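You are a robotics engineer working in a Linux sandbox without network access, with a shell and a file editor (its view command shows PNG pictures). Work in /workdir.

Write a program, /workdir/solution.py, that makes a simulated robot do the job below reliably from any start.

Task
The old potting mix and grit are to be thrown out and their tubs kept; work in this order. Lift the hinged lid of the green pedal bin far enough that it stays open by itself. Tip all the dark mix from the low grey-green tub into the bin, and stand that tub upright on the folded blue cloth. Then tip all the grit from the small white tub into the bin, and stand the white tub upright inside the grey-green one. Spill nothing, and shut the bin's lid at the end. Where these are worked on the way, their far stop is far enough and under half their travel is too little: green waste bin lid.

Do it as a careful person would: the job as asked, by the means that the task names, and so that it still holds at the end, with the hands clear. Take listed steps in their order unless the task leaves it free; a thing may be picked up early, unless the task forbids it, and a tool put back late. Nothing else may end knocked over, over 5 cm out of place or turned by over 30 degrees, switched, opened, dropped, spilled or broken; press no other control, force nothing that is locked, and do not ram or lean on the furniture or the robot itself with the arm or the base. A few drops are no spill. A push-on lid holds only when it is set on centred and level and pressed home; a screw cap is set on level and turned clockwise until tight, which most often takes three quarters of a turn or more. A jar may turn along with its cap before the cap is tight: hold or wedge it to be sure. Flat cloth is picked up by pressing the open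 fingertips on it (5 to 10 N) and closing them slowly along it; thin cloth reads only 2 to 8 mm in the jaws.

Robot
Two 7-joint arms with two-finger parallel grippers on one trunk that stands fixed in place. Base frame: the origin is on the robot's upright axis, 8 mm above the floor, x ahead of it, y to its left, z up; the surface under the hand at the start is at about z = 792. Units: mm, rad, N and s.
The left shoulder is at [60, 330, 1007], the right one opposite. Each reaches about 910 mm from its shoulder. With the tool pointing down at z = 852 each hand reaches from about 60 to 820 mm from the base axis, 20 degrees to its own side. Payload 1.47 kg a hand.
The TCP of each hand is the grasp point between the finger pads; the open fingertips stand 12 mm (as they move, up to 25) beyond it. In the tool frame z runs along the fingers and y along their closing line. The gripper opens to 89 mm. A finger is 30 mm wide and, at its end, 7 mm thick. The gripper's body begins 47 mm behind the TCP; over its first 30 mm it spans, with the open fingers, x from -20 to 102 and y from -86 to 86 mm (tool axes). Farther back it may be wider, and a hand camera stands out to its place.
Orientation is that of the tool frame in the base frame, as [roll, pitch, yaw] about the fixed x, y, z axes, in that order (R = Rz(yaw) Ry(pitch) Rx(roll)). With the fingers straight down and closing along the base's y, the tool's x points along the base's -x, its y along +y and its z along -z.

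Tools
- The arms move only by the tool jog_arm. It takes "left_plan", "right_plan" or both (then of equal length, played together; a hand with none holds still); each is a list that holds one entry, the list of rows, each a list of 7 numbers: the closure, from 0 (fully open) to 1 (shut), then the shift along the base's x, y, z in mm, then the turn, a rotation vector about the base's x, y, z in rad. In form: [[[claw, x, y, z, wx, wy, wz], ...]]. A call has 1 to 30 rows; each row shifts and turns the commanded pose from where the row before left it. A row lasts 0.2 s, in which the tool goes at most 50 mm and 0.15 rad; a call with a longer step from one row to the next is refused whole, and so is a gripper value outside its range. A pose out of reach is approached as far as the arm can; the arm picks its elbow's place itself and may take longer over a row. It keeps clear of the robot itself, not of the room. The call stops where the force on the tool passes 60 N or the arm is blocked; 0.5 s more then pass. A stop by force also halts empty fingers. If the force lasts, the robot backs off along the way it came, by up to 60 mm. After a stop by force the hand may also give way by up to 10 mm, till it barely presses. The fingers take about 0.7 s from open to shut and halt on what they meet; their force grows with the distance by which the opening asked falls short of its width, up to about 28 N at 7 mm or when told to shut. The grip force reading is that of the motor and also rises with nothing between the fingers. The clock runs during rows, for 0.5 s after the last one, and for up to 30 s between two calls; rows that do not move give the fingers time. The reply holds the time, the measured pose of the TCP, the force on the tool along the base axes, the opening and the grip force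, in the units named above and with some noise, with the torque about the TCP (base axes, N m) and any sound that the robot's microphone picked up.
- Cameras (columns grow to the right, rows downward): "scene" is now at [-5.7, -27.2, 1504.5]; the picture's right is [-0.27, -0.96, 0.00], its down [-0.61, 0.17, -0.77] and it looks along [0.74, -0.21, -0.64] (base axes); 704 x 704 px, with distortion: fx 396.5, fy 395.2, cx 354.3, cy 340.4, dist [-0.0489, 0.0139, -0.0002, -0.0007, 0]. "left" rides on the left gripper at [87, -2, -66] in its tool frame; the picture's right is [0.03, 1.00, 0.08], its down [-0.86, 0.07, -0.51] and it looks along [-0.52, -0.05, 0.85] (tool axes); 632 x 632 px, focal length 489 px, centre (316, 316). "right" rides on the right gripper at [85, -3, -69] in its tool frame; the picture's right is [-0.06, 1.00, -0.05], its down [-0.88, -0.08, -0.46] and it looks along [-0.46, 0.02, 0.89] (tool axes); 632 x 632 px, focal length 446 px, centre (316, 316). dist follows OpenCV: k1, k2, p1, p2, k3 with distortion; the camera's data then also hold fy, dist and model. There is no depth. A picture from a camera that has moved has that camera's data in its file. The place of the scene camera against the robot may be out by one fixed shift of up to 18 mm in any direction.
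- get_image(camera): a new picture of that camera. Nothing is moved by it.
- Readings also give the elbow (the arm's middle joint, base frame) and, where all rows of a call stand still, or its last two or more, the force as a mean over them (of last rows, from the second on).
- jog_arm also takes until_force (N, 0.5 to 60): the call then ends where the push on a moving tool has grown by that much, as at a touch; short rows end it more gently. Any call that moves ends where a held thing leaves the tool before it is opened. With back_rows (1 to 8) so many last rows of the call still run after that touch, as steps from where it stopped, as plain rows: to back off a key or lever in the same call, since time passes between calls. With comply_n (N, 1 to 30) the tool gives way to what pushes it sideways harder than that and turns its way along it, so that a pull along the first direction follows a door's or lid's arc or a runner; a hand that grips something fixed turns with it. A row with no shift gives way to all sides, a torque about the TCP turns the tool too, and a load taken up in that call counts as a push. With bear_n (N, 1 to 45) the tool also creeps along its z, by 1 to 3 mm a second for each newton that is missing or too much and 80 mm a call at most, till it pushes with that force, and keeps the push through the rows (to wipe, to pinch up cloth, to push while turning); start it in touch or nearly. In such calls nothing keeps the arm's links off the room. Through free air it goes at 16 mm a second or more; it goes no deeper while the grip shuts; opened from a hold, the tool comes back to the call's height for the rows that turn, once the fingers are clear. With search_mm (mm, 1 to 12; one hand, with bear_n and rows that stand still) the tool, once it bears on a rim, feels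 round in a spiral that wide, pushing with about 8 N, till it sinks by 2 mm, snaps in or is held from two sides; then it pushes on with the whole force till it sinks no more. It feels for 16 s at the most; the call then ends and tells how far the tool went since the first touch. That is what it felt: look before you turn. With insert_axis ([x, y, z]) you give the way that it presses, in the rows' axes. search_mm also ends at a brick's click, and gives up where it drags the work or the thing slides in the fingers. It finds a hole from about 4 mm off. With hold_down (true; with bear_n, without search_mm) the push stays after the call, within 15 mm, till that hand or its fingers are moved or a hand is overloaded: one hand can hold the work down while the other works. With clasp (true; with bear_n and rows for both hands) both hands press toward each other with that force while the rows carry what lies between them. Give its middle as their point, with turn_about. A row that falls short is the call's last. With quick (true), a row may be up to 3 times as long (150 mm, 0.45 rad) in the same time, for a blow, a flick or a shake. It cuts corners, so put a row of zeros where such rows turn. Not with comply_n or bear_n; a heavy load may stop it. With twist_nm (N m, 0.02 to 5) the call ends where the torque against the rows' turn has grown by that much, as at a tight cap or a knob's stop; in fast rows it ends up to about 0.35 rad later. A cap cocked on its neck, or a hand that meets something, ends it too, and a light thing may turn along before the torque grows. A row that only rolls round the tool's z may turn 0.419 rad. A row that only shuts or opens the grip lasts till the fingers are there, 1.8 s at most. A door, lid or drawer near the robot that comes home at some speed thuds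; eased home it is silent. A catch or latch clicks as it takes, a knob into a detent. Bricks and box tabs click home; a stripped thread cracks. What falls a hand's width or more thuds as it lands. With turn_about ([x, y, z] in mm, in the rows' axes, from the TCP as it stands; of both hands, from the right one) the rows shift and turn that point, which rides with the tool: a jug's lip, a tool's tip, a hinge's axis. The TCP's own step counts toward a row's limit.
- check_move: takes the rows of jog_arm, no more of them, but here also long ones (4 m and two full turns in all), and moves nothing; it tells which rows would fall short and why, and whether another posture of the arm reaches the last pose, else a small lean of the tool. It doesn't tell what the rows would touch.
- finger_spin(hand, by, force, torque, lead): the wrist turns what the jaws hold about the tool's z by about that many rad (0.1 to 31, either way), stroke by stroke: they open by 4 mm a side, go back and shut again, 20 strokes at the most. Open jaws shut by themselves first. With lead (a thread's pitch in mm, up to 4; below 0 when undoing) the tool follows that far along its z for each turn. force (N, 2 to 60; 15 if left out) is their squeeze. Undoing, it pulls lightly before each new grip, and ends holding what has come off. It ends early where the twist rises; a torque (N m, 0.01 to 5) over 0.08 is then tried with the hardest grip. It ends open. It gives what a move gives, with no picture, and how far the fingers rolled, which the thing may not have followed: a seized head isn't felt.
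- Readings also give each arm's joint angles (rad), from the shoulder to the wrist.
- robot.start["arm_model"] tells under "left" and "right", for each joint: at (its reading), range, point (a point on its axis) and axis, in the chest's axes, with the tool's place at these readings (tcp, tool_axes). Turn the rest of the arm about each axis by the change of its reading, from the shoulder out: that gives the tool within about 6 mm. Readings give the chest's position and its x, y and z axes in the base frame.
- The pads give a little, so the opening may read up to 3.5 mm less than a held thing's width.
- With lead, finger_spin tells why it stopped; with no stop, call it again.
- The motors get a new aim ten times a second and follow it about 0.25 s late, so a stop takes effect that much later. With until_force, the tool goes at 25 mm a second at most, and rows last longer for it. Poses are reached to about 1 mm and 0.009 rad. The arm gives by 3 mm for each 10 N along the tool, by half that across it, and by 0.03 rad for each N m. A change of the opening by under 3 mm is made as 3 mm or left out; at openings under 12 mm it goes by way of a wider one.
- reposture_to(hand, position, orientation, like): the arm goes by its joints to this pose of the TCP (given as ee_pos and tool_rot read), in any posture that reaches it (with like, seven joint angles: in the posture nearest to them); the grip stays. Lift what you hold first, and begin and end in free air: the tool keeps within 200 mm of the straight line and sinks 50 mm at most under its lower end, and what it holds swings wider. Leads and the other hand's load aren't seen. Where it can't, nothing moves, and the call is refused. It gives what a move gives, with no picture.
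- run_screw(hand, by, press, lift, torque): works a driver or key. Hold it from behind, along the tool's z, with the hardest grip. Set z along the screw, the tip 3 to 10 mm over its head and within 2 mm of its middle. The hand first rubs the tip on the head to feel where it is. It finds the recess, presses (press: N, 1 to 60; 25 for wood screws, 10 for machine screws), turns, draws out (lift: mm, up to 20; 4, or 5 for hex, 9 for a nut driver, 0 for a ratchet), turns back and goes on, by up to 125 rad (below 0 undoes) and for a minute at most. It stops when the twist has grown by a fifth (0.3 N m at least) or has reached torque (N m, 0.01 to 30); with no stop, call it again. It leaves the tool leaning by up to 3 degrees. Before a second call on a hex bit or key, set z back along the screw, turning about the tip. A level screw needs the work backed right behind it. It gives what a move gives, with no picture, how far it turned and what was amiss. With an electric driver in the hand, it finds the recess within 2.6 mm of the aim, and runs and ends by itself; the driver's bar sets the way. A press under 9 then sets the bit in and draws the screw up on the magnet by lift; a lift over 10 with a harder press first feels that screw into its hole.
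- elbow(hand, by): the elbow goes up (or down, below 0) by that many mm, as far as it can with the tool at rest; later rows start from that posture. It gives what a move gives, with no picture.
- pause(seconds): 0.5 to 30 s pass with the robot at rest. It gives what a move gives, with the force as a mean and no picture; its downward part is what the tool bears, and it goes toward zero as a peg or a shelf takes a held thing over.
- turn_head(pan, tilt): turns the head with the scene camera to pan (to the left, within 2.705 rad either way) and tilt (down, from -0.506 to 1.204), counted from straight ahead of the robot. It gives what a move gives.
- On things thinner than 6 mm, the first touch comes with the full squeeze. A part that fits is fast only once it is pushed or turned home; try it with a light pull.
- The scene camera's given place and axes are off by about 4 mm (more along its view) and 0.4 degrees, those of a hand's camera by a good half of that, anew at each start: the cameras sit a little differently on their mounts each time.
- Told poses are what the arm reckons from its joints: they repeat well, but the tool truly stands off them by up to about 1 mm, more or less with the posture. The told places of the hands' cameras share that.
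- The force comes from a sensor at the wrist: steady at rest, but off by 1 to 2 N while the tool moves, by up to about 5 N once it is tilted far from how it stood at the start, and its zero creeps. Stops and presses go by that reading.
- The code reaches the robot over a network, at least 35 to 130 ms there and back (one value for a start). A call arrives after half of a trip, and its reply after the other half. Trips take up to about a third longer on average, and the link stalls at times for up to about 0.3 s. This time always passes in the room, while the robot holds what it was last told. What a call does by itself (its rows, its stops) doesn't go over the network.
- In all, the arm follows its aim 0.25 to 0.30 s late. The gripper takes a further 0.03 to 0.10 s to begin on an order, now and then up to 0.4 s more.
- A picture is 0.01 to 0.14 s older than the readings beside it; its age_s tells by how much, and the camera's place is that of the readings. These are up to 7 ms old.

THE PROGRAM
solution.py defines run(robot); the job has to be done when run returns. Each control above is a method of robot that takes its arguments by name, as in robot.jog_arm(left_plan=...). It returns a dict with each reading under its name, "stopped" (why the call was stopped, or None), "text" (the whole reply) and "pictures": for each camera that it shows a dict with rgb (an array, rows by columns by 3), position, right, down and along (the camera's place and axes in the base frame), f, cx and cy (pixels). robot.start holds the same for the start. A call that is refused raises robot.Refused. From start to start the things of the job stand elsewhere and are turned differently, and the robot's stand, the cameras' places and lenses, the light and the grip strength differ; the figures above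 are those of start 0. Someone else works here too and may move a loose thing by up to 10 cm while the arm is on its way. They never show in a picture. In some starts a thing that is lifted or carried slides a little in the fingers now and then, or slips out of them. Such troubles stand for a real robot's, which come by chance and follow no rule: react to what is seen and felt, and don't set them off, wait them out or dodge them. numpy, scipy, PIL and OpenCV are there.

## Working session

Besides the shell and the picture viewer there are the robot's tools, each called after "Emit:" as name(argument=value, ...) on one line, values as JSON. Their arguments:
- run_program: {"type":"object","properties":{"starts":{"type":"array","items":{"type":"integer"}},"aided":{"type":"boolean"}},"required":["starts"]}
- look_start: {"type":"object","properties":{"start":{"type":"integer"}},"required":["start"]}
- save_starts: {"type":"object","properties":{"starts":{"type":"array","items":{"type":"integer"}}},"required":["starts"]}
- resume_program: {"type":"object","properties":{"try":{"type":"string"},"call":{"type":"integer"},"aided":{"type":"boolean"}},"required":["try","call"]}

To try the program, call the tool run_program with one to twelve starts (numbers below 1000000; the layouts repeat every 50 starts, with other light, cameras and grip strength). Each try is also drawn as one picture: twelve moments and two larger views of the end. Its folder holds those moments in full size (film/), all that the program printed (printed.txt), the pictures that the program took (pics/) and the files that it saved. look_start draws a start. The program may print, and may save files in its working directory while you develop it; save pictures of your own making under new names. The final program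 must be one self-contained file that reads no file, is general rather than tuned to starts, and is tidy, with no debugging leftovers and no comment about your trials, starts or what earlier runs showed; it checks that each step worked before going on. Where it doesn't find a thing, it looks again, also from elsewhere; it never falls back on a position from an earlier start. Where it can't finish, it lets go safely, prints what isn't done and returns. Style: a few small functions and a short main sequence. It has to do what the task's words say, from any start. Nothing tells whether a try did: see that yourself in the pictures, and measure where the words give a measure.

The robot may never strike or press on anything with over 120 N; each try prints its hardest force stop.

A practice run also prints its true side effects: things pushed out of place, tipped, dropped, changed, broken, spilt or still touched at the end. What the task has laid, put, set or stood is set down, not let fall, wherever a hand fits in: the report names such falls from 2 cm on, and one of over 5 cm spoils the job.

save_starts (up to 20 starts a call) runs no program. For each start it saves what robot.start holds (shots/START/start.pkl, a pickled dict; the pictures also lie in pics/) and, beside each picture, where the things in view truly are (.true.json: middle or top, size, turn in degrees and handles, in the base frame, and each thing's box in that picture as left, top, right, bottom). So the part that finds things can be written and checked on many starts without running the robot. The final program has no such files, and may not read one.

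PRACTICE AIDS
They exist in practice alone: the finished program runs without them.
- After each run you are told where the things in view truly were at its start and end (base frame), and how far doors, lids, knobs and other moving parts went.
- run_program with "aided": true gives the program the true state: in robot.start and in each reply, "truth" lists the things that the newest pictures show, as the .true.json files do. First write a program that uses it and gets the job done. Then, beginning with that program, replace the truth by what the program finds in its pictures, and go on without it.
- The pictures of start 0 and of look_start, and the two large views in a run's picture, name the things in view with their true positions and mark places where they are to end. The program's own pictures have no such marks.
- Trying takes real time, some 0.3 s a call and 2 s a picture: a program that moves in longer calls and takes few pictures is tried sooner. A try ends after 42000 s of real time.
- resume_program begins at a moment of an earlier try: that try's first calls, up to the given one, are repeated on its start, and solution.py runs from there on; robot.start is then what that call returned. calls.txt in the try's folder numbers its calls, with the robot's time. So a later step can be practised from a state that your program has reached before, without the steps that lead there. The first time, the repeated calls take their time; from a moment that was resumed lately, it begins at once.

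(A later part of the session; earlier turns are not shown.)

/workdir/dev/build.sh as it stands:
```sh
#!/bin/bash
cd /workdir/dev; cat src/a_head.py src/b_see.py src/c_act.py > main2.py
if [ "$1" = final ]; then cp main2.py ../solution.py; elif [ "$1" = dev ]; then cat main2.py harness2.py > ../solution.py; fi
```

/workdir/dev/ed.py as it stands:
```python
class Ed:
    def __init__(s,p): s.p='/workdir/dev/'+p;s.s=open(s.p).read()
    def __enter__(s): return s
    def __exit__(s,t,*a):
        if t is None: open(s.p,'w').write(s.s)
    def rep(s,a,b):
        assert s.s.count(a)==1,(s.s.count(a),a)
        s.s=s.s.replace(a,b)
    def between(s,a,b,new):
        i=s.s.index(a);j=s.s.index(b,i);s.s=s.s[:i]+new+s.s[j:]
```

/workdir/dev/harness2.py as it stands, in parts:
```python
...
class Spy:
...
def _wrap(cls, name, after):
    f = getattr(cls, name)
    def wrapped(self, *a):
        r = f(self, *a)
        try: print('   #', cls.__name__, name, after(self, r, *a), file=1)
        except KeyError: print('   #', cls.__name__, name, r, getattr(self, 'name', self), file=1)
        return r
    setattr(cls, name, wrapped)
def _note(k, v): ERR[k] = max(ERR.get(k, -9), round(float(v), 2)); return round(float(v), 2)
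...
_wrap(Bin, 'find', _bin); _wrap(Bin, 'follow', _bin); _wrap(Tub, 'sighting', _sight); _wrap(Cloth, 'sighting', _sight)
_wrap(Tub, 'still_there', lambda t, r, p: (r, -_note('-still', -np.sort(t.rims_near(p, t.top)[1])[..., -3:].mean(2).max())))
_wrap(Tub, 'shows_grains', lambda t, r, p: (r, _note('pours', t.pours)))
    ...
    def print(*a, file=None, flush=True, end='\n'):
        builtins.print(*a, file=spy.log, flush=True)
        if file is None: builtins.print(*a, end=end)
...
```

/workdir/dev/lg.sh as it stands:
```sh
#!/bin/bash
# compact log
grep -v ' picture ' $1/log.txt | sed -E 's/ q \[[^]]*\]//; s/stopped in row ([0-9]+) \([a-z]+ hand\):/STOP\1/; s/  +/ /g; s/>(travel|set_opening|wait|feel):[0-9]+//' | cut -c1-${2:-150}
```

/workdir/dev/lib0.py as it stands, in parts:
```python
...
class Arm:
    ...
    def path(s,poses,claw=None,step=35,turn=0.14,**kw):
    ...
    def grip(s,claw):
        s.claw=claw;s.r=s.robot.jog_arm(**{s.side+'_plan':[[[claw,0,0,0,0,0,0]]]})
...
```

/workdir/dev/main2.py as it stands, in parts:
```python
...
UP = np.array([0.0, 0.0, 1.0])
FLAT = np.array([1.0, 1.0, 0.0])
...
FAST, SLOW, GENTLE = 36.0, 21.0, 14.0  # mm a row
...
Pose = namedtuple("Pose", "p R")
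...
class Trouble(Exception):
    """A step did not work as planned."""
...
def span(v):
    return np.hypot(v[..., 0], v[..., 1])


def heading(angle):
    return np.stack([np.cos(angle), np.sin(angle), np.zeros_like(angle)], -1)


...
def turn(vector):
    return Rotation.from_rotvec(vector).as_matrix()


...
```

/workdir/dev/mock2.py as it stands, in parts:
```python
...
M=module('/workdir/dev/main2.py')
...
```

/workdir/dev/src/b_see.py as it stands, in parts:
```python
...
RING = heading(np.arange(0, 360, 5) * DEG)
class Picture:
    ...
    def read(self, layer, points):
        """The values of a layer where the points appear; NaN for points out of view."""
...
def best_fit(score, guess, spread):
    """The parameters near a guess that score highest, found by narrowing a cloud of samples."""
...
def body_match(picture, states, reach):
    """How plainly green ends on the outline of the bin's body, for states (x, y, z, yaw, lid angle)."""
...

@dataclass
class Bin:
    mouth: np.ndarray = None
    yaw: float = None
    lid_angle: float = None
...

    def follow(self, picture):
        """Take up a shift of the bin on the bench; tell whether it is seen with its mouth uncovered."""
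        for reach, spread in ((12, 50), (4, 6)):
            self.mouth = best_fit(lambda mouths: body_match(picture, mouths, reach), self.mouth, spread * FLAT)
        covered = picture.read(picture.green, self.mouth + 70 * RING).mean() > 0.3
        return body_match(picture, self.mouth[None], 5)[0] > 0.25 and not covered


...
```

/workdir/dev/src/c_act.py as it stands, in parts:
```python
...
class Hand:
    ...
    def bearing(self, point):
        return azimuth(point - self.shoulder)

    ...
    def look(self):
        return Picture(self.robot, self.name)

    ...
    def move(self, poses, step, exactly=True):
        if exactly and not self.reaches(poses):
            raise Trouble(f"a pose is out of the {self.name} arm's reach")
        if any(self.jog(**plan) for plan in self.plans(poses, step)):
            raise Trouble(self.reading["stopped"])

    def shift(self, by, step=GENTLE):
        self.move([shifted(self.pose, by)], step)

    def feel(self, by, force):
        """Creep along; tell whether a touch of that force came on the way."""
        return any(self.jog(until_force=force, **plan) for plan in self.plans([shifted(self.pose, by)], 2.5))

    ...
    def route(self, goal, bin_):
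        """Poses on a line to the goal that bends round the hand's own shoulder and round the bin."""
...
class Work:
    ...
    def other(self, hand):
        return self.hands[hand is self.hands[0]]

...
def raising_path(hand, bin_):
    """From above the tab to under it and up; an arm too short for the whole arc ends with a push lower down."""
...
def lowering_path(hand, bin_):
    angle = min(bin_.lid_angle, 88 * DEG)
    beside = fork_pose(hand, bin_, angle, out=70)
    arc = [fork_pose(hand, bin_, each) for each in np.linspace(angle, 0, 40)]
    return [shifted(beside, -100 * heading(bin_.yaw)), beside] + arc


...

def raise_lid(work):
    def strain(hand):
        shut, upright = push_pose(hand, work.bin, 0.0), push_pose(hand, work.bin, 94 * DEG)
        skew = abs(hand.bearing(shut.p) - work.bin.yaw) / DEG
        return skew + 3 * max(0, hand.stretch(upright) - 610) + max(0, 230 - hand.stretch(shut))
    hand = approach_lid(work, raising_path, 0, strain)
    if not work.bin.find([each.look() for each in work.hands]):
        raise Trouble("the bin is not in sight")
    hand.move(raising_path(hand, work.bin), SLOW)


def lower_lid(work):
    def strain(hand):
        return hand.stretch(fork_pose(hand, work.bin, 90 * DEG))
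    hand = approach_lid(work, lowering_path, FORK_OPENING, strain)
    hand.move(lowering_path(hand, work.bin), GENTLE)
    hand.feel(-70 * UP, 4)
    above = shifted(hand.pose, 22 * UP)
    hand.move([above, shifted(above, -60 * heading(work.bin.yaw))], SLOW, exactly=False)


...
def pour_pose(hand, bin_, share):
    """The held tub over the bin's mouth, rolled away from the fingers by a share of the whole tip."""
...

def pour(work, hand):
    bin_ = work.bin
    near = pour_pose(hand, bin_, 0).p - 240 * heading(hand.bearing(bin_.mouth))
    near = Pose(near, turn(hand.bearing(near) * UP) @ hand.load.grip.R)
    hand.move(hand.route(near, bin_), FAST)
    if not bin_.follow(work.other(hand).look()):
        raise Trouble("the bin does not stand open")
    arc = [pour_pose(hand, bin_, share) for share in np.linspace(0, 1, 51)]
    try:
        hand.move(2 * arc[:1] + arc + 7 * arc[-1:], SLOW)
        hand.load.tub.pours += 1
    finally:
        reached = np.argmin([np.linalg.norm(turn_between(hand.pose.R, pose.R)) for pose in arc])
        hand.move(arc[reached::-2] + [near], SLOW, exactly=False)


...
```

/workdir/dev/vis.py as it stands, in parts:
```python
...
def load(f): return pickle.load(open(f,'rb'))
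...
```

```bash
cd /workdir/dev; ./lg.sh ../runs/013_start67 170 | grep -n -E 'Trouble|\* green waste bin |INHAND|pour|follow|Bin find|grains|\* tub of' | head -90
```

```text
2: * green waste bin [626. -13. 981. 0.]
3: * green waste bin lid [-0.]
4: * tub of potting mix [ 649. -421. 840. 0.]
5: * tub of grit [426. 100. 846. 0.]
9: # Bin find (True, array([-6.74, 5.66, 0.19]), 0.6, 0.2)
15: # Bin find (True, array([-2.7 , -1.86, 2.15]), -0.4, 0.3)
18: # Bin find (True, array([-1.47, -1.97, 1.43]), 0.4, 0.2)
20: * green waste bin [710. -67. 981. 0.]
25: # Bin find (True, array([-4.54, -1.59, 3.32]), 2.1, 0.0)
29: # Bin find (True, array([-4.48, -1.09, 5. ]), 0.7, -0.1)
31: * green waste bin lid [60.8]
33: * green waste bin lid [94.]
37: # Bin find (True, array([-4.54, -2.03, 2.85]), 0.8, 1.0)
59: * tub of potting mix [ 649. -424. 840. 0.]
61: * tub of potting mix [ 652. -425. 840. 0.]
62: * INHAND right tub of potting mix [ -9. -62. 29.] w 7.9 put_away:671>pick:598
64: * tub of potting mix [ 652. -428. 893. 6.]
65: * INHAND right tub of potting mix [-11. -59. 35.] w 6.8 put_away:671>pick:599
66:68 t97 put_away:673>pour:621 R [ 487. -227. 1292.] F [ 0.4 -0.1 -2.4] w 6.8 
67: * tub of potting mix [ 480. -168. 1256. 6.]
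68: # Bin follow (True, array([-0.87, -2.79, 2.85]), 0.8, 1.0)
69:71 t104 put_away:673>pour:626 R [ 731. -126. 1315.] F [ 0.3 0.1 -2.1] w 6.5 
70: * tub of potting mix [ 744. -95. 1253. 55.]
71:72 t111 put_away:673>pour:626 R [ 698. -55. 1299.] F [ 0.6 0.4 -0.1] w 6.5 
72: * tub of potting mix [ 739. -104. 1265. 125.]
73:73 t114 put_away:673>pour:626 R [ 693. -44. 1302.] F [0.6 0.3 0.3] w 6.1 
74: * tub of potting mix [ 737. -98. 1279. 134.]
75: * INHAND right tub of potting mix [ -8. -62. 38.] w 6.1 put_away:673>pour:626
76:74 t120 put_away:673>pour:630 R [ 637. -168. 1292.] F [ 0.1 -0.1 0.1] w 6.1 
77: * tub of potting mix [ 634. -106. 1258. 19.]
78: * INHAND right tub of potting mix [ -8. -59. 38.] w 6.1 put_away:673>pour:630
79:75 t122 put_away:673>pour:630 R [ 487. -227. 1292.] F [ 0.1 -0.1 -0.6] w 6.1 
80: * tub of potting mix [ 485. -166. 1256. 10.]
82: * tub of potting mix [ 460. -289. 960. 11.]
84: * tub of potting mix [ 460. -289. 886. 11.]
86: * tub of potting mix [ 461. -287. 859. 10.]
88: * tub of potting mix [ 459. -287. 858. 4.]
92: # Tub shows_grains (np.False_, 1.0)
136: * tub of grit [428. 95. 846. 0.]
139: * tub of grit [428. 93. 905. 2.]
140:145 t222 put_away:673>pour:621 L [ 468. 36. 1298.] F [ 0.8 -0.2 -1.2] w 11.5 
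141: * tub of grit [ 492. 63. 1263. 2.]
142: # Bin follow (True, array([-7.3 , -2.12, 2.85]), 0.8, 1.0)
143:148 t229 put_away:673>pour:626 L [ 680. -105. 1286.] F [ 0.8 0. -1.1] w 11.5 
144: * tub of grit [ 699. -110. 1240. 50.]
145:149 t235 put_away:673>pour:626 L [ 700. -66. 1288.] F [ 0.7 0.5 -0.4] w 11.5 
146: * tub of grit [ 687. -113. 1276. 123.]
147:150 t238 put_away:673>pour:626 L [ 704. -59. 1296.] F [ 0.8 0.5 -0.3] w 11.5 
148: * tub of grit [ 688. -107. 1293. 133.]
149:151 t245 put_away:673>pour:630 L [ 599. -47. 1298.] F [ 0.7 -0.1 -0.2] w 10.4 
150: * tub of grit [ 629. -25. 1263. 13.]
151: * INHAND left tub of grit [-18. -35. 33.] w 10.4 put_away:673>pour:630
152:152 t247 put_away:673>pour:630 L [ 468. 36. 1297.] F [1.1 0. 0. ] w 10.4 
153: * tub of grit [ 494. 61. 1260. 4.]
155: * tub of grit [492. 90. 846. 0.]
156:Trouble: the tub is not in the fingers
159: # Bin find (True, array([-4.91, -1.7 , 3.38]), 0.6, 1.1)
174: * tub of grit [491. 88. 846. 0.]
176: * tub of grit [496. 86. 846. 0.]
178: * INHAND left tub of grit [-18. 35. 30.] w 10.8 put_away:671>pick:598
180: * tub of grit [497. 87. 905. 1.]
181:182 t283 put_away:673>pour:621 L [ 501. 99. 1300.] F [ 0.8 0.1 -0.1] w 10.4 
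182: * tub of grit [ 488. 67. 1264. 2.]
183: # Bin follow (True, array([-7.82, -2.68, 3.38]), 0.6, 1.1)
184:185 t290 put_away:673>pour:626 L [ 724. -34. 1286.] F [ 0.6 0.1 -0.1] w 10.4 
185: * tub of grit [ 737. -48. 1239. 50.]
186:186 t296 put_away:673>pour:626 L [ 698. -69. 1287.] F [ 0.9 0.2 -0.5] w 10.4 
187: * tub of grit [ 735. -36. 1276. 123.]
188:187 t299 put_away:673>pour:626 L [ 694. -75. 1296.] F [ 0.8 0.3 -0.6] w 10.4 
189: * tub of grit [ 730. -40. 1294. 133.]
190:188 t306 put_away:673>pour:630 L [ 636. 16. 1299.] F [ 0.9 -0.3 -0.2] w 10.4 
191: * tub of grit [ 627. -19. 1264. 10.]
192:189 t308 put_away:673>pour:630 L [ 502. 100. 1298.] F [ 0.9 -0.4 -0.2] w 10.4 
193: * tub of grit [ 489. 68. 1262. 2.]
195: * tub of grit [544. 108. 956. 2.]
197: * tub of grit [544. 107. 881. 2.]
199: * tub of grit [544. 106. 847. 2.]
201: * tub of grit [543. 105. 846. 0.]
205: # Tub shows_grains (np.False_, 2.0)
222: * tub of grit [543. 107. 846. 0.]
224: * INHAND right tub of grit [-15. 37. 34.] w 10.1 put_away:671>pick:598
226: * tub of grit [543. 108. 905. 2.]
228: * tub of grit [ 460. -292. 977. 2.]
230: * tub of grit [ 460. -292. 902. 2.]
231: * INHAND right tub of potting mix [-39. 31. 71.] w 9.7 put_away:674>stand:639
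233: * tub of potting mix [ 461. -289. 853. 1.]
234: * tub of grit [ 461. -292. 864. 1.]
236: * INHAND right tub of potting mix [-20. 33. 44.] w 9.7 put_away:674>stand:639
247: # Bin find (True, array([-4.84, -1.5 , 3.24]), 0.7, 1.2)
252: * green waste bin lid [54.2]
```

View /workdir/runs/013_start67/film.png

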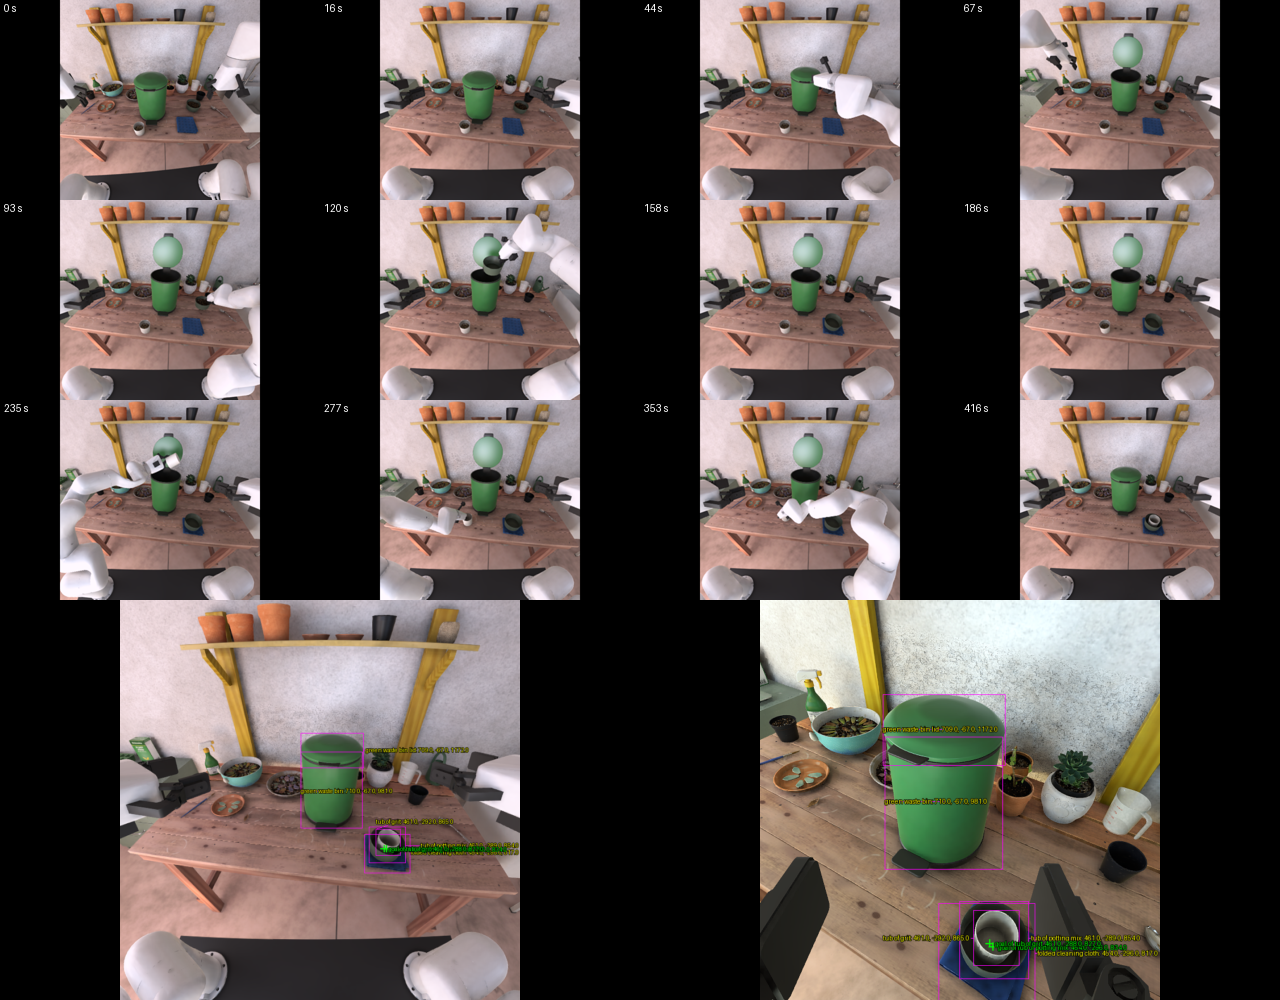

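```bash
cd /workdir/dev; ./lg.sh ../runs/013_start67 260 | sed -n '15,30p;150,160p'; cat ../runs/013_start67/printed.txt
```

```text
 # Bin find (True, array([-2.7 , -1.86, 2.15]), -0.4, 0.3)
14 t19 raise_lid:557>approach_lid:547 L [ 257. 211. 1334.] F [ 0.7 -0.1 0.1] w 0.0 
16 t21 open_bin:654>raise_lid:557>approach_lid:548 L [ 413. 58. 1245.] F [ 0.7 -0.1 0. ] w 0.0 
 # Bin find (True, array([-1.47, -1.97, 1.43]), 0.4, 0.2)
20 t28 open_bin:654>raise_lid:560 L [ 601. -1. 1373.] F [0.8 0.3 0. ] w 0.0 
 * green waste bin [710. -67. 981. 0.]
21 t32 open_bin:654>raise_lid:560 L [ 669. 20. 1398.] F [ 0.7 -0.1 -0.3] w 0.0 
22 t37 open_bin:651>see_bin:454>rest:391 L [ 256. 210. 1334.] F [ 1.3 -0.4 0.2] w 0.0 
23 t38 see_bin:454>rest:394>unwind:381 L [ 256. 210. 1335.] F [ 0.7 -0.1 -0.1] w 0.0 
24 t40 see_bin:454>rest:395 L [ 256. 210. 1336.] F [ 0.8 -0.2 0. ] w 88.9 
 # Bin find (True, array([-4.54, -1.59, 3.32]), 2.1, 0.0)
27 approach_lid:546>rank:545>reaches:338 left hand would fall short: row 21, 22 (row 21: the arm is stretched; short by 22.0 mm and 0.017 rad; another posture of the arm reaches the last pose)
29 t42 raise_lid:557>approach_lid:547 R [ 259. -216. 1334.] F [0. 0. 0.1] w 0.0 
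31 t44 open_bin:654>raise_lid:557>approach_lid:548 R [ 486. -100. 1245.] F [ 0.6 -0.2 -0.4] w 0.0 
 # Bin find (True, array([-4.48, -1.09, 5. ]), 0.7, -0.1)
35 t51 open_bin:654>raise_lid:560 R [ 681. -77. 1376.] F [ 0.2 0.6 -0.2] w 0.0 
 * tub of grit [ 629. -25. 1263. 13.]
 * INHAND left tub of grit [-18. -35. 33.] w 10.4 put_away:673>pour:630
152 t247 put_away:673>pour:630 L [ 468. 36. 1297.] F [1.1 0. 0. ] w 10.4 
 * tub of grit [ 494. 61. 1260. 4.]
154 t250 put_away:674>stand:638 L [ 471. 99. 1074.] F [ 0.6 -0.2 0.3] w 0.0 STOP9 the held thing left the tool; the commanded pose is now the ['heard: thud']
 * tub of grit [492. 90. 846. 0.]
Trouble: the tub is not in the fingers
155 t253 back_off:702>see_bin:454>rest:391 L [ 255. 210. 1337.] F [1. 0.2 0. ] w 0.0 
156 t254 see_bin:454>rest:395 L [ 255. 209. 1337.] F [ 0.8 -0.1 0.1] w 88.9 
 # Bin find (True, array([-4.91, -1.7 , 3.38]), 0.6, 1.1)
160 t257 put_away:663>locate:485>view:469 R [ 452. -331. 1214.] F [ 0.2 -0.3 0.3] w 88.9 
Trouble: the tub is not in the fingers
Done.
bin=6.8 yaw=2.08 lid=1.18 blue=5.95 grey=3.61 -still=-0.76 follow=8.26 pours=2 whit=6.23
```

```bash
cd /workdir/dev; cat > /tmp/mv.py <<'E'
import glob,re,numpy as np
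for f in sorted(glob.glob('/workdir/runs/*/log.txt')):
    last={};L=open(f).read().split('\n');moves=[]
    for i,l in enumerate(L):
        m=re.match(r'\s+\* (green waste bin|folded cleaning cloth|tub of grit|tub of potting mix) \[(.*)\]',l)
        if re.match(r'\d+ t\d+',l): moves.append(re.sub(r' q \[[^]]*\]','',l))
        if m:
            v=np.array(m[2].split(),float)
            if m[1] in last and np.linalg.norm((v-last[m[1]])[:2])>25 and abs(v[2]-last[m[1]][2])<3 and (v[2]<880 or 'bin' in m[1]):
                print(f.split('/')[-2],m[1],last[m[1]],v);[print('      ',re.sub(' +',' ',x)[:150]) for x in moves[-2:]]
            last[m[1]]=v
        if 'left the tool' in l: print(f.split('/')[-2],'SLIP',re.sub(' +',' ',moves[-1])[:150])
E
python /tmp/mv.py
```

```text
009_start11 tub of grit [394. 218. 834.   0.] [395. 317. 834.   0.]
       146 t159 pick:294>set_opening:137 R [347. 209. 951.] F [ 0.1 0.2 -0.3] w 29.6 
       148 t161 pick:296 R [358. 232. 876.] F [ 0. 0.3 -0.4] w 29.6 
011_start24 SLIP 144 t224 put_away:670>pick:598 R [488. 280. 939.] F [ 0. 0.5 -0.1] w 0.0 stopped in row 5 (right hand): the held thing left the tool; the commanded po
011_start30 tub of grit [504. 217. 843.   0.] [583. 221. 843.   0.]
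       170 t283 put_away:670>pick:589>set_opening:360 R [ 438. 191. 1047.] F [ 0.1 0. -0.1] w 29.5 
       172 t285 put_away:670>pick:590 R [472. 236. 922.] F [ 0.1 -0.1 0. ] w 29.5 
012_start28 tub of grit [461. 183. 828.   0.] [512. 189. 828.   0.]
       190 t315 put_away:672>pick:591>set_opening:362 R [ 397. 160. 1033.] F [-0.2 0.3 -0.1] w 29.6 
       192 t317 put_away:672>pick:592 R [429. 202. 907.] F [0.3 0.3 0.2] w 29.6 
013_start67 green waste bin [626. -13. 981.   0.] [710. -67. 981.   0.]
       16 t21 open_bin:654>raise_lid:557>approach_lid:548 L [ 413. 58. 1245.] F [ 0.7 -0.1 0. ] w 0.0 
       20 t28 open_bin:654>raise_lid:560 L [ 601. -1. 1373.] F [0.8 0.3 0. ] w 0.0 
013_start67 SLIP 154 t250 put_away:674>stand:638 L [ 471. 99. 1074.] F [ 0.6 -0.2 0.3] w 0.0 stopped in row 9 (left hand): the held thing left the tool; the commanded 
```

```bash
cd /workdir/dev; cp -r src /tmp/src_013; python - <<'E'
from ed import Ed
with Ed('src/b_see.py') as e:
    e.between('    def follow(self, picture):','\n\n@dataclass\nclass Cloth','''    def shift(self, picture):
        """How the bin has moved on the bench since it was measured."""
        mouth = self.mouth
        for reach, spread in ((12, 50), (4, 6)):
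            mouth = best_fit(partial(body_match, picture, reach=reach), mouth, spread * FLAT)
        if body_match(picture, mouth[None], 5)[0] < 0.25:
            raise Trouble("the bin is not in sight")
        return mouth - self.mouth

    def still_there(self, picture):
        return span(self.shift(picture)) < 20

    def follow(self, picture):
        """Take up a shift of the bin; tell whether its mouth is uncovered."""
        self.mouth = self.mouth + self.shift(picture)
        return picture.read(picture.green, self.mouth + 70 * RING).mean() < 0.3
''')
with Ed('src/c_act.py') as e:
    e.rep('''def raise_lid(work):''','''def swing_lid(work, hand, path, step):
    """Come close, creep into place at the lid and, if the bin has stayed put, follow the rest of the path."""
    watch = work.other(hand).look
    hand.move(path[:2], SLOW)
    if not work.bin.still_there(watch()) or hand.feel(path[2].p - path[1].p, 5) or not work.bin.still_there(watch()):
        hand.move(path[1::-1], SLOW, exactly=False)
        raise Trouble("the bin is no longer where it was seen")
    hand.move(path[2:], step)


def raise_lid(work):''')
    e.rep("    hand.move(raising_path(hand, work.bin), SLOW)","    swing_lid(work, hand, raising_path(hand, work.bin), SLOW)")
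    e.rep("    hand.move(lowering_path(hand, work.bin), GENTLE)","    swing_lid(work, hand, lowering_path(hand, work.bin), GENTLE)")
    e.between('''def pour(work, hand):''','''    finally:''','''def pour(work, hand):
    """Carry the tub over the bin and tip it, with a look at the bin before each; come back the same way."""
    bin_ = work.bin
    near = pour_pose(hand, bin_, 0).p - 240 * heading(hand.bearing(bin_.mouth))
    near = Pose(near, turn(hand.bearing(near) * UP) @ hand.load.grip.R)
    hand.move(hand.route(near, bin_), FAST)
    arc = [near]
    try:
        for shares in ([0], [0, *np.linspace(0, 1, 51), *7 * [1]]):
            if not bin_.follow(work.other(hand).look()):
                raise Trouble("the bin does not stand open")
            arc = [pour_pose(hand, bin_, share) for share in shares]
            hand.move(arc, SLOW)
        hand.load.tub.pours += 1
''')
s=open('harness2.py').read()
s=s.replace("_wrap(Tub, 'still_there'","_wrap(Bin, 'shift', lambda b, r, p: (_note('shift', span(r)), -_note('-body', -body_match(p, (b.mouth + r)[None], 5)[0]), p.read(p.green, b.mouth + r + 70 * RING).mean()))\n_wrap(Tub, 'still_there'",1)
open('harness2.py','w').write(s)
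E
./build.sh dev; cat mock2.py | head -70
```

```text
from mock import *
from types import SimpleNamespace as NS
M=module('/workdir/dev/main2.py')
class Mock2(Mock):
    def turn_head(s,**k): return s.reply()
    def audit(s,k,q):
        Mock.audit(s,k,q);h=s.work.hands[k=='right'];p,R,_,_=s.K[k].fk(q)
        if h.load:
            t,g,_=h.load;A=R@g.R.T;c=p-A@g.p
            if A[2,2]>.9 and c[2]-t.height-25<s.L['mouth'][2]: s.note('tub-bin',M.span(c-s.L['mouth'])-125-t.radius-min(0,M.span(h.load.origin-s.L['mouth'])-125-t.radius-30))
        if s.L['lid']>1 and '_lid' not in s.where():
            S,_,_=s.spheres(k,q);mid,al,ri,no=M.lid_frame(s.L['mouth'],np.array(s.L['yaw']),D(94))
            if h.load: S=np.vstack([S]+[np.c_[c+(M.RING[::6]*r-[0,0,z])@A.T,np.zeros(12)] for r,z in((t.radius,0),(t.radius*.85,t.height))])
            d=(S[:,:3]-mid)@np.array([al,ri,no]).T;s.note('lid',(np.hypot(np.maximum(0,np.hypot(d[:,0],d[:,1])-130),d[:,2])-S[:,3]).min())
    def jog_arm(s,until_force=None,**kw):
        k='left' if 'left_plan' in kw else 'right';rows=kw[k+'_plan'][0];assert len(rows)<=30;w=s.where();stop=None
        if until_force and 'lower_lid' in w: rows=rows[:17];stop='touch'
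        if until_force and 'stand' in w and len(rows)<30: rows=rows[:15];stop='touch'
        s.q[k],e=s.play(k,rows,True);s.t+=.6
        if s.v: print(k,w,s.K[k].fk(s.q[k])[0].round(),s.q[k])
        return s.reply(stop)
O={k:getattr(M,k) for k in('Work','raise_lid','lower_lid','stand')}
def one(a,v=False):
    s,seed=a;d,L=layout(s,seed);r=Mock2(d,L,v);L['lid']=0.;msg=[];rng=np.random.default_rng(seed*77+s);moved=[not seed]
    def find(b,p): b.mouth=L['mouth'];b.yaw=np.float64(L['yaw']);b.lid_angle=L['lid'];return True
    key=lambda t:'mix' if t.radius>50 else 'grit'
    M.Bin.find=find;M.Bin.follow=lambda b,p:True;M.Picture=lambda robot,name:NS(name=name)
    M.Cloth.sighting=lambda c,p,w:(1,L['cloth']);M.Tub.sighting=lambda t,p,w:(1,L[key(t)]);M.Tub.still_there=lambda t,p:True;M.Tub.shows_grains=lambda t,p:seed and rng.random()<.25
    def Work(robot): r.work=O['Work'](robot);return r.work
    def raise_lid(w): O['raise_lid'](w);L['lid']=D(94)
    def lower_lid(w):
        try: O['lower_lid'](w)
        finally: L['lid']=0.
    def stand(h,b,spot):
        t=h.load.tub;O['stand'](h,b,spot);L[key(t)]=t.top
        if not moved[0] and h.name=='left':
            for _ in range(30):
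                p=t.top+heading(rng.uniform(0,7))*rng.uniform(50,100)
                if M.span(p-b.mouth)>185 and p[0]>b.mouth[0]-250: L['grit']=p;moved[0]=True;break
    M.Work,M.raise_lid,M.lower_lid,M.stand=Work,raise_lid,lower_lid,stand;M.print=lambda *a:msg.append(' '.join(map(str,a)))
    cm=r.check_move
    def check_move(**k):
        x=cm(**k)
        if 'fall short' in x['text'] and 'rank' not in x['text']: msg.append(x['text'])
        return x
    r.check_move=check_move
    M.run(r)
    return a,[m for m in msg if m!='Done.' and 'Trouble' not in m][:2]+[m for m in msg if 'Not done' in m],r.worst,r.t
if __name__=='__main__':
    if len(sys.argv)>2: print(one((int(sys.argv[1]),int(sys.argv[2])),True));sys.exit()
    from multiprocessing import Pool
    R=Pool(2).map(one,[(s,int(sys.argv[1])) for s in range(38)])
    for a,msg,w,t in R:
        if msg: print(a,msg)
    for k in R[0][2]:
        print(k,[(w[k][0],a[0],w[k][1]) for a,m,w,t in sorted([x for x in R if k in x[2]],key=lambda x:x[2][k][0])[:2]])
    print('t',np.median([x[3] for x in R]))
```

```bash
cd /workdir/dev; python - <<'E'
from ed import Ed
with Ed('src/c_act.py') as e:
    e.rep("arc[reached::-2]","arc[reached:0:-2]")
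with Ed('mock2.py') as e:
    e.rep("'lower_lid' in w:","'lower_lid' in w and 'swing_lid' not in w:")
    e.rep("M.Bin.follow=lambda","M.Bin.follow=M.Bin.still_there=lambda")
E
./build.sh dev; timeout 500 python mock2.py 0 2>&1 | tail -12 | cut -c1-220
```

```text
bench [(69.11, 1, 'put_away:694>pick:616'), (77.93, 26, 'put_away:694>pick:618')]
arms [(26.46, 10, 'put_away:694>pick:611'), (33.57, 13, 'locate:495>view:479')]
mast [(21.38, 10, 'put_away:696>pour:653'), (50.22, 1, 'put_away:696>pour:653')]
j57 [(0.46, 0, 'open_bin:674>see_bin:460'), (0.46, 1, 'open_bin:674>see_bin:460')]
fold [(0.07, 36, 'raise_lid:580>swing_lid:565'), (0.08, 21, 'raise_lid:580>swing_lid:565')]
stretch [(0.77, 1, 'raise_lid:580>swing_lid:569'), (1.06, 4, 'put_away:696>pour:653')]
j [(0.12, 1, 'lower_lid:587>swing_lid:566'), (0.21, 4, 'lower_lid:587>swing_lid:566')]
jump [(-0.29, 14, 'shut_bin:706>lower_lid:590'), (-0.26, 15, 'put_away:697>stand:667')]
unwind [(-0.57, 14, 'see_bin:464>rest:404'), (-0.5, 20, 'see_bin:464>rest:404')]
lid [(36.47, 20, 'put_away:696>pour:649'), (37.5, 11, 'put_away:696>pour:649')]
tub-bin [(33.98, 12, 'put_away:696>pour:642'), (33.99, 20, 'put_away:696>pour:642')]
t 269.1999999999945
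```

Emit:
run_program(starts=[67,51,52,53,55,56,57,58,61,63,64,66], aided=true)

```text
start 67: the program ran to its end; ended at 291 s after 187 calls; force stops 0; side effects: none; picture: runs/014_start67/film.png
truly, at the start (base frame, mm): green waste bin lid middle [625.0, -12.0, 1172.0], turned to -0.0 degrees (shut 0.0, open 94.0); tub of potting mix middle [649.0, -421.0, 840.0], turned 32.0 degrees; green waste bin middle [626.0, -13.0, 981.0], turned -96.0 degrees; folded cleaning cloth middle [454.0, -296.0, 818.0]; tub of grit middle [426.0, 100.0, 846.0], turned -177.0 degrees; soil tub top [649.0, -421.0, 813.0], turned 32.0 degrees
truly, at the end (base frame, mm): green waste bin lid middle [626.0, -12.0, 1172.0], turned to -0.0 degrees (shut 0.0, open 94.0); tub of potting mix middle [462.0, -289.0, 855.0], turned 53.0 degrees; green waste bin middle [627.0, -12.0, 981.0], turned -96.0 degrees; folded cleaning cloth middle [454.0, -296.0, 817.0]; tub of grit middle [464.0, -292.0, 866.0], turned 129.0 degrees; soil tub top [463.0, -288.0, 828.0], turned 53.0 degrees
truly, parts that move: green waste bin lid turns from 0 (shut) to 94 (open) degrees: -0 at the start, -0 to 94 on the way, -0 at the end; green waste bin pedal turns from 0 (shut) to 6 (open) degrees: -0 at the start, -0 to -0 on the way, -0 at the end
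Done.
bin=4.55 yaw=0.6 lid=0.58 shift=4.78 -body=-0.52 blue=5.91 grey=3.49 whit=3.81 -still=-0.73 follow=5.99 pours=1

start 51: the program ran to its end; ended at 340 s after 208 calls; force stops 0; side effects: none; picture: runs/014_start51/film.png
truly, at the start (base frame, mm): green waste bin lid middle [716.0, 69.0, 1168.0], turned to -0.0 degrees (shut 0.0, open 94.0); tub of potting mix middle [898.0, -299.0, 836.0], turned 141.0 degrees; green waste bin middle [717.0, 69.0, 977.0], turned -99.0 degrees; folded cleaning cloth middle [634.0, -398.0, 814.0]; tub of grit middle [590.0, 375.0, 842.0], turned 92.0 degrees
truly, at the end (base frame, mm): green waste bin lid middle [716.0, 69.0, 1168.0], turned to -0.0 degrees (shut 0.0, open 94.0); tub of potting mix middle [641.0, -402.0, 849.0], turned 123.0 degrees; green waste bin middle [718.0, 69.0, 977.0], turned -99.0 degrees; folded cleaning cloth middle [634.0, -397.0, 812.0]; tub of grit middle [644.0, -407.0, 859.0], turned 24.0 degrees
truly, parts that move: green waste bin lid turns from 0 (shut) to 94 (open) degrees: -0 at the start, -0 to 94 on the way, -0 at the end; green waste bin pedal turns from 0 (shut) to 6 (open) degrees: -0 at the start, -0 to -0 on the way, -0 at the end
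Done.
bin=3.29 yaw=0.44 lid=0.29 shift=6.91 -body=-0.59 blue=5.42 whit=3.29 grey=4.41 -still=-0.75 follow=6.86 pours=1

start 52: the program ran to its end; ended at 361 s after 227 calls; force stops 0; side effects: none; picture: runs/014_start52/film.png
truly, at the start (base frame, mm): green waste bin lid middle [567.0, 0.0, 1164.0], turned to -0.0 degrees (shut 0.0, open 94.0); tub of potting mix middle [619.0, -343.0, 832.0], turned -150.0 degrees; green waste bin middle [568.0, 0.0, 973.0], turned -83.0 degrees; folded cleaning cloth middle [368.0, -422.0, 810.0]; tub of grit middle [461.0, 279.0, 838.0], turned 44.0 degrees; soil tub top [619.0, -343.0, 805.0], turned -150.0 degrees
truly, at the end (base frame, mm): green waste bin lid middle [570.0, 3.0, 1164.0], turned to -0.0 degrees (shut 0.0, open 94.0); tub of potting mix middle [375.0, -419.0, 845.0], turned -136.0 degrees; green waste bin middle [571.0, 3.0, 973.0], turned -85.0 degrees; folded cleaning cloth middle [368.0, -422.0, 808.0]; tub of grit middle [373.0, -423.0, 856.0], turned -70.0 degrees; soil tub top [375.0, -419.0, 818.0], turned -136.0 degrees
truly, parts that move: green waste bin lid turns from 0 (shut) to 94 (open) degrees: -0 at the start, -0 to 94 on the way, -0 at the end; green waste bin pedal turns from 0 (shut) to 6 (open) degrees: -0 at the start, -0 to -0 on the way, -0 at the end
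Done.
bin=20.88 yaw=57.05 lid=5.85 shift=7.39 -body=-0.45 blue=2.91 grey=2.75 whit=3.89 -still=-0.76 follow=4.24 pours=2

start 53: the program ran to its end; ended at 340 s after 207 calls; force stops 0; side effects: none; picture: runs/014_start53/film.png
truly, at the start (base frame, mm): green waste bin lid middle [599.0, 18.0, 1157.0], turned to -0.0 degrees (shut 0.0, open 94.0); tub of potting mix middle [687.0, -245.0, 825.0], turned -83.0 degrees; green waste bin middle [600.0, 18.0, 966.0], turned -81.0 degrees; folded cleaning cloth middle [502.0, -456.0, 803.0]; tub of grit middle [406.0, 260.0, 831.0], turned 172.0 degrees; soil tub top [687.0, -245.0, 798.0], turned -83.0 degrees
truly, at the end (base frame, mm): green waste bin lid middle [600.0, 17.0, 1157.0], turned to -0.0 degrees (shut 0.0, open 94.0); tub of potting mix middle [517.0, -453.0, 838.0], turned -114.0 degrees; green waste bin middle [601.0, 17.0, 966.0], turned -81.0 degrees; folded cleaning cloth middle [503.0, -456.0, 802.0]; tub of grit middle [523.0, -454.0, 849.0], turned 123.0 degrees; soil tub top [517.0, -453.0, 811.0], turned -114.0 degrees
truly, parts that move: green waste bin lid turns from 0 (shut) to 94 (open) degrees: -0 at the start, -0 to 94 on the way, -0 at the end; green waste bin pedal turns from 0 (shut) to 6 (open) degrees: -0 at the start, -0 to -0 on the way, -0 at the end
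Done.
bin=9.68 yaw=0.73 lid=2.54 shift=2.04 -body=-0.64 blue=11.5 whit=6.05 grey=6 -still=-0.69 follow=5.35 pours=1

start 55: the program ran to its end; ended at 321 s after 207 calls; force stops 0; side effects: none; picture: runs/014_start55/film.png
truly, at the start (base frame, mm): green waste bin lid middle [595.0, -49.0, 1155.0], turned to -0.0 degrees (shut 0.0, open 94.0); tub of potting mix middle [697.0, -482.0, 823.0], turned -163.0 degrees; green waste bin middle [596.0, -49.0, 964.0], turned -77.0 degrees; folded cleaning cloth middle [399.0, -498.0, 801.0]; tub of grit middle [627.0, 209.0, 829.0], turned -36.0 degrees; soil tub top [697.0, -482.0, 796.0], turned -163.0 degrees
truly, at the end (base frame, mm): green waste bin lid middle [596.0, -49.0, 1155.0], turned to -0.0 degrees (shut 0.0, open 94.0); tub of potting mix middle [413.0, -493.0, 839.0], turned -167.0 degrees; green waste bin middle [597.0, -49.0, 964.0], turned -77.0 degrees; folded cleaning cloth middle [399.0, -498.0, 800.0]; tub of grit middle [413.0, -499.0, 849.0], turned -108.0 degrees; soil tub top [415.0, -493.0, 812.0], turned -167.0 degrees
truly, parts that move: green waste bin lid turns from 0 (shut) to 94 (open) degrees: -0 at the start, -0 to 94 on the way, -0 at the end; green waste bin pedal turns from 0 (shut) to 6 (open) degrees: -0 at the start, -0 to -0 on the way, -0 at the end
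Trouble: the white tub is no longer where it was seen
Done.
bin=4.2 yaw=0.68 lid=0.82 shift=5.25 -body=-0.7 blue=10.34 grey=3.55 whit=3.9 -still=-0.39 follow=5.17 pours=1

start 56: the program ran to its end; ended at 442 s after 269 calls; force stops 0; side effects: none; picture: runs/014_start56/film.png
truly, at the start (base frame, mm): green waste bin lid middle [611.0, 93.0, 1170.0], turned to -0.0 degrees (shut 0.0, open 94.0); tub of potting mix middle [768.0, -130.0, 838.0], turned -111.0 degrees; green waste bin middle [612.0, 93.0, 979.0], turned -94.0 degrees; folded cleaning cloth middle [502.0, -275.0, 816.0]; tub of grit middle [493.0, 451.0, 844.0], turned -60.0 degrees; soil tub top [768.0, -130.0, 811.0], turned -111.0 degrees
truly, at the end (base frame, mm): green waste bin lid middle [612.0, 94.0, 1170.0], turned to -0.0 degrees (shut 0.0, open 94.0); tub of potting mix middle [508.0, -276.0, 851.0], turned -128.0 degrees; green waste bin middle [613.0, 94.0, 979.0], turned -94.0 degrees; folded cleaning cloth middle [502.0, -275.0, 814.0]; tub of grit middle [512.0, -278.0, 862.0], turned -126.0 degrees; soil tub top [508.0, -276.0, 824.0], turned -128.0 degrees
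truly, parts that move: green waste bin lid turns from 0 (shut) to 94 (open) degrees: -0 at the start, -0 to 94 on the way, -0 at the end; green waste bin pedal turns from 0 (shut) to 6 (open) degrees: -0 at the start, -0 to -0 on the way, -0 at the end
Done.
bin=3.2 yaw=0.71 lid=1.64 shift=3 -body=-0.58 blue=5.46 grey=2.74 whit=3.02 -still=-0.76 follow=3.19 pours=2

start 57: the program ran to its end; ended at 352 s after 224 calls; force stops 0; side effects: none; picture: runs/014_start57/film.png
truly, at the start (base frame, mm): green waste bin lid middle [636.0, 69.0, 1158.0], turned to -0.0 degrees (shut 0.0, open 94.0); tub of potting mix middle [734.0, -252.0, 826.0], turned 34.0 degrees; green waste bin middle [637.0, 69.0, 967.0], turned -83.0 degrees; folded cleaning cloth middle [476.0, -349.0, 804.0]; tub of grit middle [438.0, 198.0, 833.0], turned -32.0 degrees; soil tub top [734.0, -252.0, 799.0], turned 34.0 degrees
truly, at the end (base frame, mm): green waste bin lid middle [636.0, 69.0, 1158.0], turned to -0.0 degrees (shut 0.0, open 94.0); tub of potting mix middle [488.0, -350.0, 840.0], turned 13.0 degrees; green waste bin middle [637.0, 69.0, 967.0], turned -84.0 degrees; folded cleaning cloth middle [477.0, -348.0, 803.0]; tub of grit middle [494.0, -354.0, 850.0], turned -74.0 degrees; soil tub top [488.0, -350.0, 813.0], turned 13.0 degrees
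truly, parts that move: green waste bin lid turns from 0 (shut) to 94 (open) degrees: -0 at the start, -0 to 94 on the way, -0 at the end; green waste bin pedal turns from 0 (shut) to 6 (open) degrees: -0 at the start, -0 to -0 on the way, -0 at the end
Done.
bin=5.74 yaw=0.4 lid=0.36 shift=1.23 -body=-0.61 blue=9.68 grey=3.67 whit=6.41 -still=-0.72 follow=1.24 pours=2

start 58: the program ran to its end; ended at 388 s after 246 calls; force stops 0; side effects: none; picture: runs/014_start58/film.png
truly, at the start (base frame, mm): green waste bin lid middle [575.0, 18.0, 1167.0], turned to -0.0 degrees (shut 0.0, open 94.0); tub of potting mix middle [727.0, -388.0, 835.0], turned 82.0 degrees; green waste bin middle [576.0, 18.0, 976.0], turned -80.0 degrees; folded cleaning cloth middle [392.0, -260.0, 813.0]; tub of grit middle [475.0, 316.0, 841.0], turned 72.0 degrees; soil tub top [727.0, -388.0, 808.0], turned 82.0 degrees
truly, at the end (base frame, mm): green waste bin lid middle [577.0, 16.0, 1167.0], turned to -0.0 degrees (shut 0.0, open 94.0); tub of potting mix middle [401.0, -252.0, 849.0], turned 113.0 degrees; green waste bin middle [578.0, 16.0, 976.0], turned -80.0 degrees; folded cleaning cloth middle [392.0, -260.0, 811.0]; tub of grit middle [405.0, -256.0, 859.0], turned 7.0 degrees; soil tub top [401.0, -252.0, 822.0], turned 113.0 degrees
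truly, parts that move: green waste bin lid turns from 0 (shut) to 94 (open) degrees: -0 at the start, -0 to 94 on the way, -0 at the end; green waste bin pedal turns from 0 (shut) to 6 (open) degrees: -0 at the start, -0 to -0 on the way, -0 at the end
Done.
bin=4.26 yaw=0.22 lid=0.26 shift=4.46 -body=-0.7 blue=5.63 whit=4.96 grey=6.47 -still=-0.75 follow=6.23 pours=2

start 61: the program ran to its end; ended at 297 s after 187 calls; force stops 0; side effects: none; picture: runs/014_start61/film.png
truly, at the start (base frame, mm): green waste bin lid middle [546.0, 40.0, 1159.0], turned to -0.0 degrees (shut 0.0, open 94.0); tub of potting mix middle [660.0, -226.0, 827.0], turned 177.0 degrees; green waste bin middle [547.0, 40.0, 969.0], turned -70.0 degrees; folded cleaning cloth middle [432.0, -457.0, 806.0]; tub of grit middle [369.0, 176.0, 834.0], turned 137.0 degrees; soil tub top [660.0, -226.0, 800.0], turned 177.0 degrees
truly, at the end (base frame, mm): green waste bin lid middle [549.0, 40.0, 1159.0], turned to -0.0 degrees (shut 0.0, open 94.0); tub of potting mix middle [434.0, -457.0, 841.0], turned 156.0 degrees; green waste bin middle [550.0, 40.0, 969.0], turned -71.0 degrees; folded cleaning cloth middle [432.0, -457.0, 804.0]; tub of grit middle [435.0, -458.0, 851.0], turned 0.0 degrees; soil tub top [434.0, -457.0, 814.0], turned 156.0 degrees
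truly, parts that move: green waste bin lid turns from 0 (shut) to 94 (open) degrees: -0 at the start, -0 to 94 on the way, -0 at the end; green waste bin pedal turns from 0 (shut) to 6 (open) degrees: -0 at the start, -0 to -0 on the way, -0 at the end
Done.
bin=5.97 yaw=0.33 lid=0.6 shift=1.72 -body=-0.71 blue=7.76 grey=2.25 whit=3.12 -still=-0.71 follow=3.59 pours=1

start 63: the program ran to its end; ended at 357 s after 224 calls; force stops 0; side effects: none; picture: runs/014_start63/film.png
truly, at the start (base frame, mm): green waste bin lid middle [575.0, 127.0, 1164.0], turned to -0.0 degrees (shut 0.0, open 94.0); tub of potting mix middle [694.0, -213.0, 832.0], turned -128.0 degrees; green waste bin middle [576.0, 127.0, 974.0], turned -75.0 degrees; folded cleaning cloth middle [439.0, -160.0, 811.0]; tub of grit middle [337.0, 566.0, 839.0], turned -89.0 degrees; soil tub top [694.0, -213.0, 805.0], turned -128.0 degrees
truly, at the end (base frame, mm): green waste bin lid middle [577.0, 127.0, 1164.0], turned to -0.0 degrees (shut 0.0, open 94.0); tub of potting mix middle [440.0, -152.0, 846.0], turned -124.0 degrees; green waste bin middle [578.0, 127.0, 974.0], turned -76.0 degrees; folded cleaning cloth middle [439.0, -160.0, 809.0]; tub of grit middle [446.0, -153.0, 856.0], turned -171.0 degrees; soil tub top [440.0, -152.0, 819.0], turned -124.0 degrees
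truly, parts that move: green waste bin lid turns from 0 (shut) to 94 (open) degrees: -0 at the start, -0 to 94 on the way, -0 at the end; green waste bin pedal turns from 0 (shut) to 6 (open) degrees: -0 at the start, -0 to -0 on the way, -0 at the end
Done.
bin=11.15 yaw=0.57 lid=3.56 shift=5.12 -body=-0.52 blue=7.84 grey=4.28 whit=2.73 -still=-0.68 follow=5.14 pours=2

start 64: the program ran to its end; ended at 373 s after 226 calls; force stops 0; side effects: none; picture: runs/014_start64/film.png
truly, at the start (base frame, mm): green waste bin lid middle [636.0, 68.0, 1155.0], turned to -0.0 degrees (shut 0.0, open 94.0); tub of potting mix middle [677.0, -310.0, 823.0], turned -149.0 degrees; green waste bin middle [637.0, 68.0, 965.0], turned -109.0 degrees; folded cleaning cloth middle [472.0, -396.0, 802.0]; tub of grit middle [493.0, 436.0, 830.0], turned 158.0 degrees; soil tub top [677.0, -310.0, 796.0], turned -149.0 degrees
truly, at the end (base frame, mm): green waste bin lid middle [636.0, 68.0, 1155.0], turned to -0.0 degrees (shut 0.0, open 94.0); tub of potting mix middle [474.0, -402.0, 837.0], turned -165.0 degrees; green waste bin middle [637.0, 68.0, 965.0], turned -109.0 degrees; folded cleaning cloth middle [473.0, -395.0, 800.0]; tub of grit middle [474.0, -408.0, 847.0], turned 67.0 degrees; soil tub top [474.0, -402.0, 810.0], turned -165.0 degrees
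truly, parts that move: green waste bin lid turns from 0 (shut) to 94 (open) degrees: -0 at the start, -0 to 94 on the way, -0 at the end; green waste bin pedal turns from 0 (shut) to 6 (open) degrees: -0 at the start, -0 to -0 on the way, -0 at the end
Done.
bin=2.22 yaw=0.33 lid=1.95 shift=1.67 -body=-0.66 blue=10.09 grey=5.36 whit=4.99 -still=-0.71 follow=2.21 pours=2

start 66: the program ran to its end; ended at 360 s after 226 calls; force stops 0; side effects: none; picture: runs/014_start66/film.png
truly, at the start (base frame, mm): green waste bin lid middle [564.0, -33.0, 1165.0], turned to -0.0 degrees (shut 0.0, open 94.0); tub of potting mix middle [633.0, -478.0, 833.0], turned -9.0 degrees; green waste bin middle [565.0, -33.0, 974.0], turned -111.0 degrees; folded cleaning cloth middle [412.0, -527.0, 811.0]; tub of grit middle [531.0, 179.0, 839.0], turned -6.0 degrees; soil tub top [633.0, -478.0, 806.0], turned -9.0 degrees
truly, at the end (base frame, mm): green waste bin lid middle [564.0, -33.0, 1165.0], turned to -0.0 degrees (shut 0.0, open 94.0); tub of potting mix middle [424.0, -529.0, 846.0], turned -39.0 degrees; green waste bin middle [565.0, -33.0, 974.0], turned -111.0 degrees; folded cleaning cloth middle [412.0, -526.0, 810.0]; tub of grit middle [425.0, -533.0, 857.0], turned -84.0 degrees; soil tub top [424.0, -529.0, 819.0], turned -39.0 degrees
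truly, parts that move: green waste bin lid turns from 0 (shut) to 94 (open) degrees: -0 at the start, -0 to 94 on the way, -0 at the end; green waste bin pedal turns from 0 (shut) to 6 (open) degrees: -0 at the start, -0 to -0 on the way, -0 at the end
Done.
bin=5.29 yaw=0.51 lid=1.53 shift=1.35 -body=-0.63 blue=6.78 grey=3.26 whit=3.35 -still=-0.72 follow=3.1 pours=2
```

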